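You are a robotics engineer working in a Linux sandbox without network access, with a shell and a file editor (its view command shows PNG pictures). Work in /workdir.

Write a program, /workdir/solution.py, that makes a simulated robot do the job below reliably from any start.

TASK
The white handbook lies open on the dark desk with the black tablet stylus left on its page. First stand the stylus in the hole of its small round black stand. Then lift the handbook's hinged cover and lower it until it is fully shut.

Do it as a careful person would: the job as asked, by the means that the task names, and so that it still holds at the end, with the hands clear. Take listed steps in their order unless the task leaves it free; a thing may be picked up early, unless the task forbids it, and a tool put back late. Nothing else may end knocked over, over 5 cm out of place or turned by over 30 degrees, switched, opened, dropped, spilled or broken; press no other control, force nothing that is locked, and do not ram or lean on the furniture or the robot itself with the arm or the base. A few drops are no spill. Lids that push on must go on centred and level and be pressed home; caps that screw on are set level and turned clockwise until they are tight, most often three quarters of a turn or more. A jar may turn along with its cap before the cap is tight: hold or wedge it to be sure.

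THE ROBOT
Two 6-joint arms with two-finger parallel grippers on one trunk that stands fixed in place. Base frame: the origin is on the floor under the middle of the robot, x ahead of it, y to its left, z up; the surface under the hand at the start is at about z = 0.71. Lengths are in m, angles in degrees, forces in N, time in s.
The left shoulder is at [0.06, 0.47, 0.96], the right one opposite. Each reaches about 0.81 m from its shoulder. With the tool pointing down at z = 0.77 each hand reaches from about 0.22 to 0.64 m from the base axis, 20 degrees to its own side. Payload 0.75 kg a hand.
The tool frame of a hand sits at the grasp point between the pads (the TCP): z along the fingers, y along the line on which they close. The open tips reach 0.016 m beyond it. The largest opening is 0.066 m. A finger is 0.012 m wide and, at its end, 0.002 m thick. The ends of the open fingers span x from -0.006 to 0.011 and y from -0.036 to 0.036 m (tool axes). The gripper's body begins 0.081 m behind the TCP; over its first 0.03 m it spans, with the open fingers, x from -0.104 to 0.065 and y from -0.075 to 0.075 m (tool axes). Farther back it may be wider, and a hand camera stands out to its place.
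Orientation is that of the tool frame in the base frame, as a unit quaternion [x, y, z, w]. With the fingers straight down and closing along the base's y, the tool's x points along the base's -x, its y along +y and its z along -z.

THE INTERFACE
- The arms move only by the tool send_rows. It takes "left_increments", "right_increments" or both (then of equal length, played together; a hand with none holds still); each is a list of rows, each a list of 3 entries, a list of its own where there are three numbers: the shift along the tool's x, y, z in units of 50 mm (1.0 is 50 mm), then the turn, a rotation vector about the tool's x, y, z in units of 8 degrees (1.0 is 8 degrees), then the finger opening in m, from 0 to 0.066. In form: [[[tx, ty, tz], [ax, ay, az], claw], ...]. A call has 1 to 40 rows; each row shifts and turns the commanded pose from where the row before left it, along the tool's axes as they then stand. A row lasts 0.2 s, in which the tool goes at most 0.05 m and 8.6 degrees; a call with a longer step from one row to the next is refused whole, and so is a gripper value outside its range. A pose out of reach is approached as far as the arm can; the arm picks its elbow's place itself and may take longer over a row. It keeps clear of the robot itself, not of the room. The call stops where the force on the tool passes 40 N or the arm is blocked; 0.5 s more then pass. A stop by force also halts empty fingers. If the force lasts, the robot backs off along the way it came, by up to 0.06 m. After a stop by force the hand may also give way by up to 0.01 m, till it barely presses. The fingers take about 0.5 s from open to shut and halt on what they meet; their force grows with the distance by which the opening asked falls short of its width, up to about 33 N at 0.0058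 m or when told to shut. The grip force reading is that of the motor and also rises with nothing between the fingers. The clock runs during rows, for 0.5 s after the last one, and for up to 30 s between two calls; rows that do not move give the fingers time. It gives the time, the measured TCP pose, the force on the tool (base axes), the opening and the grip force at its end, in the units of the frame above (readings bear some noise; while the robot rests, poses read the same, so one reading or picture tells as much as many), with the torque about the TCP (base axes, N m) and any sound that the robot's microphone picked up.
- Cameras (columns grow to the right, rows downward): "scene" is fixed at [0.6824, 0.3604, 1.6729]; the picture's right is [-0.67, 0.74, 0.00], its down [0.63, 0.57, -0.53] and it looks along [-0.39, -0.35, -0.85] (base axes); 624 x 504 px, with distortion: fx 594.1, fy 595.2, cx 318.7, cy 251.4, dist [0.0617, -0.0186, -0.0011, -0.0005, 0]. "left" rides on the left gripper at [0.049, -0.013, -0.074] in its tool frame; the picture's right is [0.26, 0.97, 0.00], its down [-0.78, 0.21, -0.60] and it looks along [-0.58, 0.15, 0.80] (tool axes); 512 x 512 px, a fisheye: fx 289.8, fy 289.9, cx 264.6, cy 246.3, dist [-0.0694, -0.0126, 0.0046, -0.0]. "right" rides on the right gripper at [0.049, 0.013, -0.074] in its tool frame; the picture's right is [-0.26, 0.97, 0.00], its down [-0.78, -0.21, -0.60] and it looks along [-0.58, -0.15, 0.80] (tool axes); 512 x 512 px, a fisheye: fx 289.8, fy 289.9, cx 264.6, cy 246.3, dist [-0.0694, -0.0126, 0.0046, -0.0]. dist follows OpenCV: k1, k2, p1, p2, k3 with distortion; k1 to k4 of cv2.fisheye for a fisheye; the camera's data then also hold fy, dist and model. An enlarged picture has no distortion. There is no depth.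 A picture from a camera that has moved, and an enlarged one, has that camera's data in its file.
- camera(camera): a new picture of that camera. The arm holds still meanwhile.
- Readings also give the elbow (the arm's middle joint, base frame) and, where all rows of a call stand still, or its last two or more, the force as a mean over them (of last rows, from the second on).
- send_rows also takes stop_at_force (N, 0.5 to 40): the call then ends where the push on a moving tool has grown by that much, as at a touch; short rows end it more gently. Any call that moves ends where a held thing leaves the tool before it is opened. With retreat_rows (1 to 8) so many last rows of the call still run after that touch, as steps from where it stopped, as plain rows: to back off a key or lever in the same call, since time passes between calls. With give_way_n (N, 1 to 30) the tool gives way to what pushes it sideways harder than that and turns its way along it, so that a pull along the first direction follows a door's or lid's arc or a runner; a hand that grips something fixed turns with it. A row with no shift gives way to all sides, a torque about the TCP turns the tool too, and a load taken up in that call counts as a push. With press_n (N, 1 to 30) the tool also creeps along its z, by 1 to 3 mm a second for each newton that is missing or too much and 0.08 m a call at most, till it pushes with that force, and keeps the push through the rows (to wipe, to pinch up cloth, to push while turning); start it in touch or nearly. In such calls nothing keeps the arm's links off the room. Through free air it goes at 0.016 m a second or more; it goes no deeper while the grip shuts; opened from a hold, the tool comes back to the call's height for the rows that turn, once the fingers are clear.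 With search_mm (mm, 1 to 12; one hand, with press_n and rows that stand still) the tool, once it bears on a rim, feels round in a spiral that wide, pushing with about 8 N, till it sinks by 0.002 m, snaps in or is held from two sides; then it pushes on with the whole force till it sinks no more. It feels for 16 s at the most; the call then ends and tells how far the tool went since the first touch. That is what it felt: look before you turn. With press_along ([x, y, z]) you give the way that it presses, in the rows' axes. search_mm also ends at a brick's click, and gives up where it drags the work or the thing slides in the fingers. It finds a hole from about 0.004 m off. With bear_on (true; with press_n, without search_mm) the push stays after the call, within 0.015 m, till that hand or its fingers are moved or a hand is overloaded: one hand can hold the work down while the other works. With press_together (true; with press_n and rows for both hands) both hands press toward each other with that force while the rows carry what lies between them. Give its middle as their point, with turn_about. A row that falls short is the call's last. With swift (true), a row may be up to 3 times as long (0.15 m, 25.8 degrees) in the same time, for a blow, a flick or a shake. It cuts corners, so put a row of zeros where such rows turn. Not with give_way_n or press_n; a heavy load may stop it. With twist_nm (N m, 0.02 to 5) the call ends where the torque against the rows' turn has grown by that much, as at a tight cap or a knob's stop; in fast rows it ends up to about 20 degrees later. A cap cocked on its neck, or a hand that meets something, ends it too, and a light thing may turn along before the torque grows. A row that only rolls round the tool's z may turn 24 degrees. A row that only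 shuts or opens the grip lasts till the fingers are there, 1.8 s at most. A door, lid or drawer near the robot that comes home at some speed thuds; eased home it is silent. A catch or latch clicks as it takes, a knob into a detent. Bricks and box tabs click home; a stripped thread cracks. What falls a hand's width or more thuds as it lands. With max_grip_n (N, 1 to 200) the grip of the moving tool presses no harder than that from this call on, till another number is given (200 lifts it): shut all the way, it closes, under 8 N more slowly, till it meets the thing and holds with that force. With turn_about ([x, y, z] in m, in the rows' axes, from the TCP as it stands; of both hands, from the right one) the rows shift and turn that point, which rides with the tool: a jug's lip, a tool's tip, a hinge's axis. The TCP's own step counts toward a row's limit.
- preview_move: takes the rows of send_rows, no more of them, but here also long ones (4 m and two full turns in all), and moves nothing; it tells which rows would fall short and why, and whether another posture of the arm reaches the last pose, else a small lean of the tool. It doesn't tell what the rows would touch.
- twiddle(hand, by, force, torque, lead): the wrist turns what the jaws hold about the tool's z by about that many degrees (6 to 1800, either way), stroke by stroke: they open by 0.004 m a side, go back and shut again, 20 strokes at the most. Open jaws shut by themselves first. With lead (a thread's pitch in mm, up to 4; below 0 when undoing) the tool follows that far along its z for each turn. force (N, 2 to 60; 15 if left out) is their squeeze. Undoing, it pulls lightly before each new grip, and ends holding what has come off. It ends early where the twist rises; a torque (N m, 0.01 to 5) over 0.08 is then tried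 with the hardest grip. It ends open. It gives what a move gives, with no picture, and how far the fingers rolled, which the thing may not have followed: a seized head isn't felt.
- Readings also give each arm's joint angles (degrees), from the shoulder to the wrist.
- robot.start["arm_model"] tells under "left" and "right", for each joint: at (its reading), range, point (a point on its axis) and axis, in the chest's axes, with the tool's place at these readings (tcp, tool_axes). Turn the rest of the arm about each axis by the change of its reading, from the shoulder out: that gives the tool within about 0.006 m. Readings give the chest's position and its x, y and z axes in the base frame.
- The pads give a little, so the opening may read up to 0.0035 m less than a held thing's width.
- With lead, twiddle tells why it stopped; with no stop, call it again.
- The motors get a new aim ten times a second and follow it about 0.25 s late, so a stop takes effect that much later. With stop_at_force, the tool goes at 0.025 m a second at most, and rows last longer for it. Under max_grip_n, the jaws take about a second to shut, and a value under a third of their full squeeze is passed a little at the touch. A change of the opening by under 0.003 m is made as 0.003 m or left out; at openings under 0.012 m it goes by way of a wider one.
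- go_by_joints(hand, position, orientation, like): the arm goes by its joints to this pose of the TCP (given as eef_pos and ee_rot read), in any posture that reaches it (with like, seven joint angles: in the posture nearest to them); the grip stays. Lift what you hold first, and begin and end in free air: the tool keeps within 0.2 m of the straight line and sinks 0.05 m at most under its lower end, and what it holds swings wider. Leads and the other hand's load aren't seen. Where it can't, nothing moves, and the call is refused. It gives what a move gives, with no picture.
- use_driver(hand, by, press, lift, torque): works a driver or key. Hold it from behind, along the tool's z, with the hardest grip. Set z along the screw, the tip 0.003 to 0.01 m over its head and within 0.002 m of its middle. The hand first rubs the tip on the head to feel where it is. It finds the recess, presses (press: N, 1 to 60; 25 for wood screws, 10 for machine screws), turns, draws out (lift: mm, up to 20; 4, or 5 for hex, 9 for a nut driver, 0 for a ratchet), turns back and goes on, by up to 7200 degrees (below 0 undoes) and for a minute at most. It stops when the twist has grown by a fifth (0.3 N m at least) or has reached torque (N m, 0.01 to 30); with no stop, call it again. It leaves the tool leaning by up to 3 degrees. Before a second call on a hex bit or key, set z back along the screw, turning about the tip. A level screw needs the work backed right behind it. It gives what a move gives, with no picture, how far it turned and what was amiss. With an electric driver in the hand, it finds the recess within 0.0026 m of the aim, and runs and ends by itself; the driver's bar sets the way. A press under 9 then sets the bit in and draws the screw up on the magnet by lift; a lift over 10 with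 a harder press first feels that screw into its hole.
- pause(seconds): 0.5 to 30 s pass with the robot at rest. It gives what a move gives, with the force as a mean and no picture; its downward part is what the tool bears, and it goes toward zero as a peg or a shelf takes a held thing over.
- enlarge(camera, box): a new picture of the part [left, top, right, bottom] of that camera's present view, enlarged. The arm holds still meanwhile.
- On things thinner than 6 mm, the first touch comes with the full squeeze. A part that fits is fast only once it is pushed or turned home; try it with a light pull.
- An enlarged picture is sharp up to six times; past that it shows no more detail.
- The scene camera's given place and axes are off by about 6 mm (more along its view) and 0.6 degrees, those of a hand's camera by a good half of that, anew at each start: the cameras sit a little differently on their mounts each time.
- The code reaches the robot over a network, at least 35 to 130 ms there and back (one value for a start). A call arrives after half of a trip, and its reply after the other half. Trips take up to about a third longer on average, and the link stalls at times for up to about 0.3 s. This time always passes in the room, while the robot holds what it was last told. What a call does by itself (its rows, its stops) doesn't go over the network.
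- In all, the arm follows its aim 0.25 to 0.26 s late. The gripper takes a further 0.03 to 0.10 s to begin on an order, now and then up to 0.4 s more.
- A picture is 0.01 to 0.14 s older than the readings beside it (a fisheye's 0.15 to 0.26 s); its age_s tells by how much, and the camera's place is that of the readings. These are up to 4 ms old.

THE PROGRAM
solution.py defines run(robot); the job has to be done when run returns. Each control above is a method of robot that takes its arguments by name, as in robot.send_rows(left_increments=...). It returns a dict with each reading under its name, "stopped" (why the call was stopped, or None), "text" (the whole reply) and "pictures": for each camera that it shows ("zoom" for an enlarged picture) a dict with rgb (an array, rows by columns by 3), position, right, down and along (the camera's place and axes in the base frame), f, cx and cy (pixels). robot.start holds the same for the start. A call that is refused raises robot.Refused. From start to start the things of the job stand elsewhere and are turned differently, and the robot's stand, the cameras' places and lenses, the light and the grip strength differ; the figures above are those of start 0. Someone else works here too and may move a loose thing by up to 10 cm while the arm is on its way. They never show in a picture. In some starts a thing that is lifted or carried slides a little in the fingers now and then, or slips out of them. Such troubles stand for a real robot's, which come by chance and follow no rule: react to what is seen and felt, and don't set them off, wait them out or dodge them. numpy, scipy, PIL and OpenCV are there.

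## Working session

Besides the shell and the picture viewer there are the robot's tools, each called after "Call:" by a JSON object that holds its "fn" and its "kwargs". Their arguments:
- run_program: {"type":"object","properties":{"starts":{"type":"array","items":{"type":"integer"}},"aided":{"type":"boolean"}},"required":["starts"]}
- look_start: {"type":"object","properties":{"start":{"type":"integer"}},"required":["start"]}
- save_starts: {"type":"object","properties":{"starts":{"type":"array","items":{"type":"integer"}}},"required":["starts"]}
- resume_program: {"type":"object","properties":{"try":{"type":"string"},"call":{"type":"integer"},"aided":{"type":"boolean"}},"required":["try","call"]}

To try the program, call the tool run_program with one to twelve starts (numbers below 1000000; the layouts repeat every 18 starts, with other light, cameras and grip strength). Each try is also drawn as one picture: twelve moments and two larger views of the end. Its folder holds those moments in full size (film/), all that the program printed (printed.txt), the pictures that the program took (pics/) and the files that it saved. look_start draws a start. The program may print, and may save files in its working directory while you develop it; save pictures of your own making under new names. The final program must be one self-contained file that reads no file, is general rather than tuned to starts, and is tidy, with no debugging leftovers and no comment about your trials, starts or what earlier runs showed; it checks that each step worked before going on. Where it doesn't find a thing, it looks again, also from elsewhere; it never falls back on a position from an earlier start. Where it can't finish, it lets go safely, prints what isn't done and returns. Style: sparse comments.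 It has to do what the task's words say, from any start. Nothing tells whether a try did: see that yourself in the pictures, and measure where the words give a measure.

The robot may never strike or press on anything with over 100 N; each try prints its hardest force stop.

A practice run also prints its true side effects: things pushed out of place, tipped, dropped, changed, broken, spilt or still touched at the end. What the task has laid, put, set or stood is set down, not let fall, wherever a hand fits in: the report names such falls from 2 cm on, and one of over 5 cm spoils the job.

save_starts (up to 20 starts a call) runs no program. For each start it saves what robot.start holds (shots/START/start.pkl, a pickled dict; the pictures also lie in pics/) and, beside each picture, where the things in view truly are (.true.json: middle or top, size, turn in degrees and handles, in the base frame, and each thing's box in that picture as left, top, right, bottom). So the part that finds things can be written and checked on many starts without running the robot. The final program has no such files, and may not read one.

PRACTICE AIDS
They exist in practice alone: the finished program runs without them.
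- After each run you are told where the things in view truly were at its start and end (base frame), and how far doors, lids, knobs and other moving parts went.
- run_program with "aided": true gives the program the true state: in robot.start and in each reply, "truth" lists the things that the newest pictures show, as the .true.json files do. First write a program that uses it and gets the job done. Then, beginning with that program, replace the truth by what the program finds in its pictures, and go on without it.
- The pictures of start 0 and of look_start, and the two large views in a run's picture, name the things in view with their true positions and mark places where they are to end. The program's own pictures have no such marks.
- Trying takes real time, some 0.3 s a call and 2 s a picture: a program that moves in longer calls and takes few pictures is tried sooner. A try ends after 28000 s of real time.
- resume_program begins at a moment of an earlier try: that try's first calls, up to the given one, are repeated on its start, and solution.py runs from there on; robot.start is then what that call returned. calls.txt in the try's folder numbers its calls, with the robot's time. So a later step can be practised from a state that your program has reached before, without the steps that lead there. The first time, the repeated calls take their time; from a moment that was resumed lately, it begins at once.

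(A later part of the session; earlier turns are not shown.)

```bash
cd /workdir; mkdir -p dev; cat > dev/list.py <<'E'
import json,pickle,glob,numpy as np
for s in range(18):
    T={}
    for c in ['scene','left','right']:
        for t in json.load(open(f'shots/{s}/pics/000_{c}.true.json'))['things']:
            T[t['name']]=t
    st=pickle.load(open(f'shots/{s}/start.pkl','rb'))
    print('==',s, st['left_eef_pos'],st['right_eef_pos'], st['chest position'] if 'chest position' in st else '')
    for n,t in T.items():
        if 'piano' in n and 'low c piano' not in n: continue
        print('   ',n,{k:v for k,v in t.items() if k not in('name','box','moves','shut_open')})
print({k:(v if k not in('pictures',) else '...') for k,v in st.items()})
print({c:{k:(v if k!='rgb' else v.shape) for k,v in p.items()} for c,p in st['pictures'].items()})
E
python3 dev/list.py
python3 - <<'E'
import cv2,numpy as np
for c in ['scene','left','right']:
    ims=[cv2.imread(f'/workdir/shots/{s}/pics/000_{c}.png') for s in range(18)]
    for k in range(3):
        g=ims[6*k:6*k+6]
        cv2.imwrite(f'/workdir/dev/m_{c}_{k}.png',np.vstack([np.hstack(g[:3]),np.hstack(g[3:])]))
E
```

```text
== 0 [0.3219, 0.1486, 1.0452] [0.315, -0.1612, 1.0823] [0.0001, -0.0, 0.9598]
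    stylus {'centre': [0.344, -0.038, 0.73], 'size': [0.012, 0.011, 0.153], 'yaw': -90.0, 'tilt': 91, 'foot_top_z': [0.723, 0.736]}
    pen stand {'centre': [0.491, -0.262, 0.723], 'size': [0.042, 0.042, 0.027], 'yaw': -70.0, 'tilt': 0, 'foot_top_z': [0.71, 0.737]}
    handbook cover {'centre': [0.39, 0.219, 0.744], 'handles': [[0.39, 0.322, 0.763]], 'axis': [-1.0, 0.0, 0.0], 'pivot': [0.39, 0.11, 0.725], 'now': 170.0}
    handbook {'centre': [0.39, 0.0, 0.717], 'size': [0.22, 0.2, 0.014], 'yaw': -90.0, 'tilt': 0, 'foot_top_z': [0.71, 0.724]}
    felt cleaning block {'centre': [0.56, 0.2, 0.726], 'size': [0.07, 0.045, 0.032], 'yaw': -78.0, 'tilt': 0, 'foot_top_z': [0.71, 0.742]}
    low c piano key {'centre': [0.576, -0.122, 0.734], 'handles': [[0.553, -0.126, 0.738]], 'axis': [0.14, -0.99, 0.0], 'pivot': [0.627, -0.116, 0.734], 'now': -0.0}
    test button {'centre': [0.582, 0.335, 0.746], 'handles': [[0.582, 0.335, 0.748]], 'axis': [0.0, 0.0, -1.0], 'now': -0.0}
== 1 [0.3632, 0.2072, 1.0459] [0.3368, -0.1093, 1.0452] [-0.0001, 0.0, 0.9599]
    stylus {'centre': [0.394, 0.012, 0.73], 'size': [0.012, 0.011, 0.153], 'yaw': -90.0, 'tilt': 91, 'foot_top_z': [0.723, 0.736]}
    pen stand {'centre': [0.307, -0.194, 0.723], 'size': [0.042, 0.042, 0.027], 'yaw': -151.0, 'tilt': 0, 'foot_top_z': [0.71, 0.737]}
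    handbook cover {'centre': [0.44, 0.269, 0.744], 'handles': [[0.44, 0.372, 0.763]], 'axis': [-1.0, 0.0, 0.0], 'pivot': [0.44, 0.16, 0.725], 'now': 170.0}
    handbook {'centre': [0.44, 0.05, 0.717], 'size': [0.22, 0.2, 0.014], 'yaw': -90.0, 'tilt': 0, 'foot_top_z': [0.71, 0.724]}
    felt cleaning block {'centre': [0.61, 0.25, 0.726], 'size': [0.07, 0.045, 0.032], 'yaw': -78.0, 'tilt': 0, 'foot_top_z': [0.71, 0.742]}
    low c piano key {'centre': [0.626, -0.072, 0.734], 'handles': [[0.603, -0.076, 0.738]], 'axis': [0.14, -0.99, 0.0], 'pivot': [0.677, -0.066, 0.734], 'now': -0.0}
    test button {'centre': [0.632, 0.385, 0.746], 'handles': [[0.632, 0.385, 0.748]], 'axis': [0.0, 0.0, -1.0], 'now': -0.0}
== 2 [0.3301, 0.1283, 1.0456] [0.2595, -0.1292, 1.1035] [-0.0001, -0.0002, 0.9601]
    stylus {'centre': [0.344, -0.037, 0.73], 'size': [0.012, 0.011, 0.153], 'yaw': -90.0, 'tilt': 91, 'foot_top_z': [0.723, 0.736]}
    pen stand {'centre': [0.49, -0.245, 0.723], 'size': [0.042, 0.042, 0.027], 'yaw': -159.0, 'tilt': 0, 'foot_top_z': [0.71, 0.737]}
    handbook cover {'centre': [0.39, 0.219, 0.744], 'handles': [[0.39, 0.322, 0.763]], 'axis': [-1.0, 0.0, 0.0], 'pivot': [0.39, 0.11, 0.725], 'now': 170.0}
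    handbook {'centre': [0.39, 0.0, 0.717], 'size': [0.22, 0.2, 0.014], 'yaw': -90.0, 'tilt': 0, 'foot_top_z': [0.71, 0.724]}
    felt cleaning block {'centre': [0.56, 0.2, 0.726], 'size': [0.07, 0.045, 0.032], 'yaw': -78.0, 'tilt': 0, 'foot_top_z': [0.71, 0.742]}
    test button {'centre': [0.582, 0.335, 0.746], 'handles': [[0.582, 0.335, 0.748]], 'axis': [0.0, 0.0, -1.0], 'now': -0.0}
== 3 [0.2696, 0.1083, 1.0807] [0.3221, -0.147, 1.0447] [0.0, -0.0001, 0.9599]
    stylus {'centre': [0.294, -0.038, 0.73], 'size': [0.012, 0.011, 0.153], 'yaw': -90.0, 'tilt': 91, 'foot_top_z': [0.723, 0.736]}
    pen stand {'centre': [0.371, -0.263, 0.723], 'size': [0.042, 0.042, 0.027], 'yaw': -116.0, 'tilt': 0, 'foot_top_z': [0.71, 0.737]}
    handbook cover {'centre': [0.34, 0.219, 0.744], 'handles': [[0.34, 0.322, 0.763]], 'axis': [-1.0, 0.0, 0.0], 'pivot': [0.34, 0.11, 0.725], 'now': 170.0}
    handbook {'centre': [0.34, 0.0, 0.717], 'size': [0.22, 0.2, 0.014], 'yaw': -90.0, 'tilt': 0, 'foot_top_z': [0.71, 0.724]}
    low c piano key {'centre': [0.526, -0.122, 0.734], 'handles': [[0.503, -0.126, 0.738]], 'axis': [0.14, -0.99, 0.0], 'pivot': [0.577, -0.116, 0.734], 'now': -0.0}
== 4 [0.3394, 0.2446, 1.0842] [0.3411, -0.0955, 1.0442] [-0.0, -0.0001, 0.96]
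    stylus {'centre': [0.344, 0.013, 0.73], 'size': [0.012, 0.011, 0.153], 'yaw': -90.0, 'tilt': 91, 'foot_top_z': [0.723, 0.736]}
    pen stand {'centre': [0.435, -0.194, 0.723], 'size': [0.042, 0.042, 0.027], 'yaw': -57.0, 'tilt': 0, 'foot_top_z': [0.71, 0.737]}
    handbook cover {'centre': [0.39, 0.269, 0.744], 'handles': [[0.39, 0.372, 0.763]], 'axis': [-1.0, 0.0, 0.0], 'pivot': [0.39, 0.16, 0.725], 'now': 170.0}
    handbook {'centre': [0.39, 0.05, 0.717], 'size': [0.22, 0.2, 0.014], 'yaw': -90.0, 'tilt': 0, 'foot_top_z': [0.71, 0.724]}
    low c piano key {'centre': [0.576, -0.072, 0.734], 'handles': [[0.553, -0.076, 0.738]], 'axis': [0.14, -0.99, 0.0], 'pivot': [0.627, -0.065, 0.734], 'now': -0.0}
    felt cleaning block {'centre': [0.56, 0.25, 0.726], 'size': [0.07, 0.045, 0.032], 'yaw': -78.0, 'tilt': 0, 'foot_top_z': [0.71, 0.742]}
== 5 [0.3237, 0.1442, 1.0454] [0.2724, -0.0985, 1.1024] [0.0, 0.0001, 0.9599]
    stylus {'centre': [0.344, -0.038, 0.73], 'size': [0.012, 0.011, 0.153], 'yaw': -90.0, 'tilt': 91, 'foot_top_z': [0.723, 0.736]}
    pen stand {'centre': [0.466, -0.202, 0.723], 'size': [0.042, 0.042, 0.027], 'yaw': -152.0, 'tilt': 0, 'foot_top_z': [0.71, 0.737]}
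    handbook cover {'centre': [0.39, 0.219, 0.744], 'handles': [[0.39, 0.322, 0.763]], 'axis': [-1.0, 0.0, 0.0], 'pivot': [0.39, 0.11, 0.725], 'now': 170.0}
    handbook {'centre': [0.39, 0.0, 0.717], 'size': [0.22, 0.2, 0.014], 'yaw': -90.0, 'tilt': 0, 'foot_top_z': [0.71, 0.724]}
    felt cleaning block {'centre': [0.56, 0.2, 0.726], 'size': [0.07, 0.045, 0.032], 'yaw': -78.0, 'tilt': 0, 'foot_top_z': [0.71, 0.742]}
    test button {'centre': [0.582, 0.335, 0.746], 'handles': [[0.582, 0.335, 0.748]], 'axis': [0.0, 0.0, -1.0], 'now': -0.0}
== 6 [0.32, 0.1517, 1.0449] [0.3168, -0.1583, 1.0458] [0.0001, -0.0, 0.96]
    stylus {'centre': [0.344, -0.038, 0.73], 'size': [0.012, 0.011, 0.153], 'yaw': -90.0, 'tilt': 91, 'foot_top_z': [0.723, 0.736]}
    pen stand {'centre': [0.398, -0.293, 0.723], 'size': [0.042, 0.042, 0.027], 'yaw': 10.0, 'tilt': 0, 'foot_top_z': [0.71, 0.737]}
    handbook cover {'centre': [0.39, 0.219, 0.744], 'handles': [[0.39, 0.322, 0.763]], 'axis': [-1.0, 0.0, 0.0], 'pivot': [0.39, 0.11, 0.725], 'now': 170.0}
    handbook {'centre': [0.39, 0.0, 0.717], 'size': [0.22, 0.2, 0.014], 'yaw': -90.0, 'tilt': 0, 'foot_top_z': [0.71, 0.724]}
    felt cleaning block {'centre': [0.56, 0.2, 0.726], 'size': [0.07, 0.045, 0.032], 'yaw': -78.0, 'tilt': 0, 'foot_top_z': [0.71, 0.742]}
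    low c piano key {'centre': [0.576, -0.122, 0.734], 'handles': [[0.553, -0.126, 0.738]], 'axis': [0.14, -0.99, 0.0], 'pivot': [0.627, -0.116, 0.734], 'now': -0.0}
== 7 [0.2758, 0.092, 1.101] [0.3364, -0.1109, 1.0445] [0.0, 0.0001, 0.9601]
    stylus {'centre': [0.294, -0.038, 0.73], 'size': [0.012, 0.011, 0.153], 'yaw': -90.0, 'tilt': 91, 'foot_top_z': [0.723, 0.736]}
    pen stand {'centre': [0.241, -0.258, 0.723], 'size': [0.042, 0.042, 0.027], 'yaw': 82.0, 'tilt': 0, 'foot_top_z': [0.71, 0.737]}
    handbook cover {'centre': [0.34, 0.219, 0.744], 'handles': [[0.34, 0.322, 0.763]], 'axis': [-1.0, 0.0, 0.0], 'pivot': [0.34, 0.11, 0.725], 'now': 170.0}
    handbook {'centre': [0.34, 0.0, 0.717], 'size': [0.22, 0.2, 0.014], 'yaw': -90.0, 'tilt': 0, 'foot_top_z': [0.71, 0.724]}
    low c piano key {'centre': [0.526, -0.122, 0.734], 'handles': [[0.503, -0.126, 0.738]], 'axis': [0.14, -0.99, 0.0], 'pivot': [0.577, -0.116, 0.734], 'now': -0.0}
== 8 [0.3238, 0.1438, 1.0453] [0.3325, -0.1211, 1.0454] [0.0, -0.0, 0.9599]
    stylus {'centre': [0.344, -0.037, 0.73], 'size': [0.012, 0.011, 0.153], 'yaw': -90.0, 'tilt': 91, 'foot_top_z': [0.723, 0.736]}
    pen stand {'centre': [0.428, -0.183, 0.723], 'size': [0.042, 0.042, 0.027], 'yaw': 30.0, 'tilt': 0, 'foot_top_z': [0.71, 0.737]}
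    handbook cover {'centre': [0.39, 0.219, 0.744], 'handles': [[0.39, 0.322, 0.763]], 'axis': [-1.0, 0.0, 0.0], 'pivot': [0.39, 0.11, 0.725], 'now': 170.0}
    handbook {'centre': [0.39, 0.0, 0.717], 'size': [0.22, 0.2, 0.014], 'yaw': -90.0, 'tilt': 0, 'foot_top_z': [0.71, 0.724]}
    felt cleaning block {'centre': [0.56, 0.2, 0.726], 'size': [0.07, 0.045, 0.032], 'yaw': -78.0, 'tilt': 0, 'foot_top_z': [0.71, 0.742]}
    low c piano key {'centre': [0.576, -0.122, 0.734], 'handles': [[0.553, -0.126, 0.738]], 'axis': [0.14, -0.99, 0.0], 'pivot': [0.627, -0.115, 0.734], 'now': -0.0}
== 9 [0.3167, 0.1584, 1.0452] [0.341, -0.0916, 1.0446] [-0.0001, 0.0, 0.9601]
    stylus {'centre': [0.294, -0.038, 0.73], 'size': [0.012, 0.011, 0.153], 'yaw': -90.0, 'tilt': 91, 'foot_top_z': [0.723, 0.736]}
    pen stand {'centre': [0.243, -0.171, 0.723], 'size': [0.042, 0.042, 0.027], 'yaw': -89.0, 'tilt': 0, 'foot_top_z': [0.71, 0.737]}
    handbook cover {'centre': [0.34, 0.219, 0.744], 'handles': [[0.34, 0.322, 0.763]], 'axis': [-1.0, 0.0, 0.0], 'pivot': [0.34, 0.11, 0.725], 'now': 170.0}
    handbook {'centre': [0.34, 0.0, 0.717], 'size': [0.22, 0.2, 0.014], 'yaw': -90.0, 'tilt': 0, 'foot_top_z': [0.71, 0.724]}
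    low c piano key {'centre': [0.526, -0.122, 0.734], 'handles': [[0.503, -0.126, 0.738]], 'axis': [0.14, -0.99, 0.0], 'pivot': [0.577, -0.116, 0.734], 'now': -0.0}
    felt cleaning block {'centre': [0.51, 0.2, 0.726], 'size': [0.07, 0.045, 0.032], 'yaw': -78.0, 'tilt': 0, 'foot_top_z': [0.71, 0.742]}
== 10 [0.3368, 0.2485, 1.0463] [0.2859, -0.0451, 1.0441] [0.0003, -0.0, 0.96]
    stylus {'centre': [0.294, 0.013, 0.73], 'size': [0.012, 0.011, 0.153], 'yaw': -90.0, 'tilt': 91, 'foot_top_z': [0.723, 0.736]}
    pen stand {'centre': [0.416, -0.138, 0.723], 'size': [0.042, 0.042, 0.027], 'yaw': -44.0, 'tilt': 0, 'foot_top_z': [0.71, 0.737]}
    handbook cover {'centre': [0.34, 0.269, 0.744], 'handles': [[0.34, 0.372, 0.763]], 'axis': [-1.0, 0.0, 0.0], 'pivot': [0.34, 0.16, 0.725], 'now': 170.0}
    handbook {'centre': [0.34, 0.05, 0.717], 'size': [0.22, 0.2, 0.014], 'yaw': -90.0, 'tilt': 0, 'foot_top_z': [0.71, 0.724]}
    felt cleaning block {'centre': [0.51, 0.25, 0.726], 'size': [0.07, 0.045, 0.032], 'yaw': -78.0, 'tilt': 0, 'foot_top_z': [0.71, 0.742]}
    test button {'centre': [0.532, 0.385, 0.746], 'handles': [[0.532, 0.385, 0.748]], 'axis': [0.0, 0.0, -1.0], 'now': -0.0}
    low c piano key {'centre': [0.526, -0.072, 0.734], 'handles': [[0.503, -0.076, 0.738]], 'axis': [0.14, -0.99, 0.0], 'pivot': [0.577, -0.065, 0.734], 'now': -0.0}
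    cord tester {'centre': [0.55, 0.385, 0.726], 'size': [0.11, 0.08, 0.032], 'yaw': -90.0, 'tilt': 0, 'foot_top_z': [0.71, 0.742]}
== 11 [0.2644, 0.1202, 1.0986] [0.3403, -0.097, 1.0443] [0.0, 0.0001, 0.9602]
    stylus {'centre': [0.344, -0.038, 0.73], 'size': [0.012, 0.011, 0.153], 'yaw': -90.0, 'tilt': 91, 'foot_top_z': [0.723, 0.736]}
    pen stand {'centre': [0.489, -0.175, 0.723], 'size': [0.042, 0.042, 0.027], 'yaw': -69.0, 'tilt': 0, 'foot_top_z': [0.71, 0.737]}
    handbook cover {'centre': [0.39, 0.219, 0.744], 'handles': [[0.39, 0.322, 0.763]], 'axis': [-1.0, 0.0, 0.0], 'pivot': [0.39, 0.11, 0.725], 'now': 170.0}
    handbook {'centre': [0.39, 0.0, 0.717], 'size': [0.22, 0.2, 0.014], 'yaw': -90.0, 'tilt': 0, 'foot_top_z': [0.71, 0.724]}
    low c piano key {'centre': [0.576, -0.122, 0.734], 'handles': [[0.553, -0.126, 0.738]], 'axis': [0.14, -0.99, 0.0], 'pivot': [0.627, -0.116, 0.734], 'now': -0.0}
== 12 [0.265, 0.1187, 1.0992] [0.313, -0.1661, 1.1179] [-0.0002, 0.0001, 0.9601]
    stylus {'centre': [0.344, -0.038, 0.73], 'size': [0.012, 0.011, 0.153], 'yaw': -90.0, 'tilt': 91, 'foot_top_z': [0.723, 0.736]}
    pen stand {'centre': [0.458, -0.342, 0.723], 'size': [0.042, 0.042, 0.027], 'yaw': -170.0, 'tilt': 0, 'foot_top_z': [0.71, 0.737]}
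    handbook cover {'centre': [0.39, 0.219, 0.744], 'handles': [[0.39, 0.322, 0.763]], 'axis': [-1.0, 0.0, 0.0], 'pivot': [0.39, 0.11, 0.725], 'now': 170.0}
    handbook {'centre': [0.39, 0.0, 0.717], 'size': [0.22, 0.2, 0.014], 'yaw': -90.0, 'tilt': 0, 'foot_top_z': [0.71, 0.724]}
== 13 [0.3621, 0.2099, 1.0456] [0.2857, -0.0462, 1.0444] [0.0, 0.0001, 0.96]
    stylus {'centre': [0.344, 0.013, 0.73], 'size': [0.012, 0.011, 0.153], 'yaw': -90.0, 'tilt': 91, 'foot_top_z': [0.723, 0.736]}
    pen stand {'centre': [0.293, -0.149, 0.723], 'size': [0.042, 0.042, 0.027], 'yaw': -121.0, 'tilt': 0, 'foot_top_z': [0.71, 0.737]}
    handbook cover {'centre': [0.39, 0.269, 0.744], 'handles': [[0.39, 0.372, 0.763]], 'axis': [-1.0, 0.0, 0.0], 'pivot': [0.39, 0.16, 0.725], 'now': 170.0}
    handbook {'centre': [0.39, 0.05, 0.717], 'size': [0.22, 0.2, 0.014], 'yaw': -90.0, 'tilt': 0, 'foot_top_z': [0.71, 0.724]}
    felt cleaning block {'centre': [0.56, 0.25, 0.726], 'size': [0.07, 0.045, 0.032], 'yaw': -78.0, 'tilt': 0, 'foot_top_z': [0.71, 0.742]}
    test button {'centre': [0.582, 0.385, 0.746], 'handles': [[0.582, 0.385, 0.748]], 'axis': [0.0, 0.0, -1.0], 'now': -0.0}
    low c piano key {'centre': [0.576, -0.072, 0.734], 'handles': [[0.553, -0.076, 0.738]], 'axis': [0.14, -0.99, 0.0], 'pivot': [0.627, -0.065, 0.734], 'now': -0.0}
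    cord tester {'centre': [0.6, 0.385, 0.726], 'size': [0.11, 0.08, 0.032], 'yaw': -90.0, 'tilt': 0, 'foot_top_z': [0.71, 0.742]}
== 14 [0.2638, 0.1207, 1.0919] [0.3222, -0.1469, 1.0455] [0.0001, -0.0, 0.96]
    stylus {'centre': [0.344, -0.038, 0.73], 'size': [0.012, 0.011, 0.153], 'yaw': -90.0, 'tilt': 91, 'foot_top_z': [0.723, 0.736]}
    pen stand {'centre': [0.387, -0.25, 0.723], 'size': [0.042, 0.042, 0.027], 'yaw': -37.0, 'tilt': 0, 'foot_top_z': [0.71, 0.737]}
    handbook cover {'centre': [0.39, 0.219, 0.744], 'handles': [[0.39, 0.322, 0.763]], 'axis': [-1.0, 0.0, 0.0], 'pivot': [0.39, 0.11, 0.725], 'now': 170.0}
    handbook {'centre': [0.39, 0.0, 0.717], 'size': [0.22, 0.2, 0.014], 'yaw': -90.0, 'tilt': 0, 'foot_top_z': [0.71, 0.724]}
    low c piano key {'centre': [0.576, -0.122, 0.734], 'handles': [[0.553, -0.126, 0.738]], 'axis': [0.14, -0.99, 0.0], 'pivot': [0.627, -0.116, 0.734], 'now': -0.0}
== 15 [0.2775, 0.0847, 1.0837] [0.2968, -0.1942, 1.136] [-0.0, -0.0001, 0.9598]
    stylus {'centre': [0.294, -0.087, 0.73], 'size': [0.012, 0.011, 0.153], 'yaw': -90.0, 'tilt': 91, 'foot_top_z': [0.723, 0.736]}
    pen stand {'centre': [0.389, -0.239, 0.723], 'size': [0.042, 0.042, 0.027], 'yaw': -158.0, 'tilt': 0, 'foot_top_z': [0.71, 0.737]}
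    handbook cover {'centre': [0.34, 0.169, 0.744], 'handles': [[0.34, 0.272, 0.763]], 'axis': [-1.0, 0.0, 0.0], 'pivot': [0.34, 0.06, 0.725], 'now': 170.0}
    handbook {'centre': [0.34, -0.05, 0.717], 'size': [0.22, 0.2, 0.014], 'yaw': -90.0, 'tilt': 0, 'foot_top_z': [0.71, 0.724]}
    felt cleaning block {'centre': [0.51, 0.15, 0.726], 'size': [0.07, 0.045, 0.032], 'yaw': -78.0, 'tilt': 0, 'foot_top_z': [0.71, 0.742]}
== 16 [0.3287, 0.132, 1.0451] [0.3676, -0.2, 1.0455] [-0.0, 0.0001, 0.9601]
    stylus {'centre': [0.344, -0.038, 0.73], 'size': [0.012, 0.011, 0.153], 'yaw': -90.0, 'tilt': 91, 'foot_top_z': [0.723, 0.736]}
    pen stand {'centre': [0.431, -0.332, 0.723], 'size': [0.042, 0.042, 0.027], 'yaw': -155.0, 'tilt': 0, 'foot_top_z': [0.71, 0.737]}
    handbook cover {'centre': [0.39, 0.219, 0.744], 'handles': [[0.39, 0.322, 0.763]], 'axis': [-1.0, 0.0, 0.0], 'pivot': [0.39, 0.11, 0.725], 'now': 170.0}
    handbook {'centre': [0.39, 0.0, 0.717], 'size': [0.22, 0.2, 0.014], 'yaw': -90.0, 'tilt': 0, 'foot_top_z': [0.71, 0.724]}
    low c piano key {'centre': [0.576, -0.122, 0.734], 'handles': [[0.553, -0.126, 0.738]], 'axis': [0.14, -0.99, 0.0], 'pivot': [0.627, -0.116, 0.734], 'now': -0.0}
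== 17 [0.3192, 0.1533, 1.0691] [0.3335, -0.1187, 1.0449] [0.0, 0.0, 0.96]
    stylus {'centre': [0.344, 0.013, 0.73], 'size': [0.012, 0.011, 0.153], 'yaw': -90.0, 'tilt': 91, 'foot_top_z': [0.723, 0.736]}
    pen stand {'centre': [0.381, -0.272, 0.723], 'size': [0.042, 0.042, 0.027], 'yaw': 160.0, 'tilt': 0, 'foot_top_z': [0.71, 0.737]}
    handbook cover {'centre': [0.39, 0.269, 0.744], 'handles': [[0.39, 0.372, 0.763]], 'axis': [-1.0, 0.0, 0.0], 'pivot': [0.39, 0.16, 0.725], 'now': 170.0}
    handbook {'centre': [0.39, 0.05, 0.717], 'size': [0.22, 0.2, 0.014], 'yaw': -90.0, 'tilt': 0, 'foot_top_z': [0.71, 0.724]}
    low c piano key {'centre': [0.576, -0.072, 0.734], 'handles': [[0.553, -0.076, 0.738]], 'axis': [0.14, -0.99, 0.0], 'pivot': [0.627, -0.065, 0.734], 'now': -0.0}
{'stopped': None, 'text': 'time: 0.0\nleft_eef_pos: [0.3192, 0.1533, 1.0691]\nleft_ee_rot: [0.001, 1.0, 0.005, -0.003]\nleft_wrist_force: [0.3, 0.5, 0.1]\nleft_torque: [0.03, 0.03, 0.0]\nleft_grip_width: 0.0661\nleft_finger_force: 0.0\nleft_joint angles: [50.7, 10.3, 0.0, 75.1, 0.0, 95.2, 50.5]\nleft_elbow: [0.1311, 0.3831, 1.2451]\nright_eef_pos: [0.3335, -0.1187, 1.0449]\nright_ee_rot: [-0.001, 1.0, -0.005, -0.004]\nright_wrist_force: [-0.5, -0.1, -0.6]\nright_torque: [0.01, -0.05, -0.01]\nright_grip_width: 0.0661\nright_finger_force: 0.0\nright_joint angles: [52.1, 17.8, 0.0, 68.9, 0.0, 94.1, 51.9]\nright_elbow: [0.1511, -0.3531, 1.227]\nchest position: [0.0, 0.0, 0.96]\nchest axes: [[1.0, 0.0, 0.0], [0.0, 1.0, 0.0], [0.0, 0.0, 1.0]]', 'time': 0.0, 'left_eef_pos': [0.3192, 0.1533, 1.0691], 'left_ee_rot': [0.001, 1.0, 0.005, -0.003], 'left_wrist_force': [0.3, 0.5, 0.1], 'left_torque': [0.03, 0.03, 0.0], 'left_grip_width': 0.0661, 'left_finger_force': 0.0, 'left_joint angles': [50.7, 10.3, 0.0, 75.1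, 0.0, 95.2, 50.5], 'left_elbow': [0.1311, 0.3831, 1.2451], 'right_eef_pos': [0.3335, -0.1187, 1.0449], 'right_ee_rot': [-0.001, 1.0, -0.005, -0.004], 'right_wrist_force': [-0.5, -0.1, -0.6], 'right_torque': [0.01, -0.05, -0.01], 'right_grip_width': 0.0661, 'right_finger_force': 0.0, 'right_joint angles': [52.1, 17.8, 0.0, 68.9, 0.0, 94.1, 51.9], 'right_elbow': [0.1511, -0.3531, 1.227], 'chest position': [0.0, 0.0, 0.96], 'chest axes': [[1.0, 0.0, 0.0], [0.0, 1.0, 0.0], [0.0, 0.0, 1.0]], 'pictures': '...', 'arm_model': {'left': {'at': [50.69, 10.29, 0.0, 75.09, 0.02, 95.22, 50.51], 'range': [[-175.0, 175.0], [-104.0, 70.0], [0.0, 0.0], [2.0, 178.0], [-175.0, 175.0], [-105.0, 126.0], [-175.0, 175.0]], 'point': [[0.06, 0.47, -0.0481], [0.06, 0.47, 0.0], [0.06, 0.47, 0.0], [0.1311, 0.3832, 0.2845], [0.2574, 0.229, 0.3006], [0.3205, 0.1518, 0.3087], [0.3198, 0.1527, 0.204]], 'axis': [[0.0, 0.0, -1.0], [0.7737, 0.6335, 0.0], [0.0, 0.0, 0.0], [0.7737, 0.6335, 0.0], [-0.6315, 0.7712, -0.0805], [0.7737, 0.6335, -0.0003], [0.0069, -0.008, 0.9999]], 'slides': [False, False, False, False, False, False, False], 'tcp': [0.3192, 0.1534, 0.109], 'tool_axes': [[-1.0, 0.0023, 0.0061], [0.0024, 1.0, 0.008], [-0.0061, 0.008, -1.0]]}, 'right': {'at': [52.08, 17.82, 0.0, 68.91, 0.03, 94.08, 51.95], 'range': [[-175.0, 175.0], [-104.0, 70.0], [0.0, 0.0], [2.0, 178.0], [-175.0, 175.0], [-105.0, 126.0], [-175.0, 175.0]], 'point': [[0.06, -0.47, -0.048], [0.06, -0.47, 0.0], [0.06, -0.47, 0.0], [0.1513, -0.3529, 0.2674], [0.274, -0.1954, 0.2788], [0.3354, -0.1166, 0.2845], [0.3344, -0.1177, 0.1798]], 'axis': [[0.0, 0.0, 1.0], [-0.7888, 0.6146, 0.0], [0.0, 0.0, 0.0], [-0.7888, 0.6146, 0.0], [0.6136, 0.7875, 0.057], [-0.7888, 0.6146, 0.0004], [-0.009, -0.0109, -0.9999]], 'slides': [False, False, False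, False, False, False, False], 'tcp': [0.3336, -0.1188, 0.0848], 'tool_axes': [[-1.0, -0.0014, 0.0082], [-0.0015, 0.9999, -0.0108], [-0.0082, -0.0109, -0.9999]]}}}
{'scene': {'position': array([ 0.7451, -0.5576,  1.3698]), 'right': array([0.7349, 0.6782, 0.    ]), 'down': array([ 0.3887, -0.4211, -0.8195]), 'along': array([-0.5558,  0.6022, -0.5731]), 'f': 493.8, 'cx': 318.7, 'cy': 251.4, 'fy': 494.7, 'dist': array([ 0.0617, -0.0186, -0.0011, -0.0005,  0.    ]), 'model': 'radial', 'age_s': 0.105, 'rgb': (504, 624, 3)}, 'right': {'position': array([ 0.2854, -0.1047,  1.1189]), 'right': array([ 0.2552,  0.9668, -0.0134]), 'down': array([ 0.7805, -0.1978,  0.593 ]), 'along': array([ 0.5706, -0.1617, -0.8051]), 'f': 289.8, 'cx': 264.6, 'cy': 246.3, 'fy': 289.9, 'dist': array([-0.0694, -0.0126,  0.0046, -0.    ]), 'model': 'fisheye', 'age_s': 0.221, 'rgb': (512, 512, 3)}, 'left': {'position': array([0.2706, 0.1401, 1.1431]), 'right': array([-0.2533,  0.9673,  0.0082]), 'down': array([0.7795, 0.1991, 0.5939]), 'along': array([ 0.5728,  0.1568, -0.8045]), 'f': 289.8, 'cx': 264.6, 'cy': 246.3, 'fy': 289.9, 'dist': array([-0.0694, -0.0126,  0.0046, -0.    ]), 'model': 'fisheye', 'age_s': 0.222, 'rgb': (512, 512, 3)}}
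```

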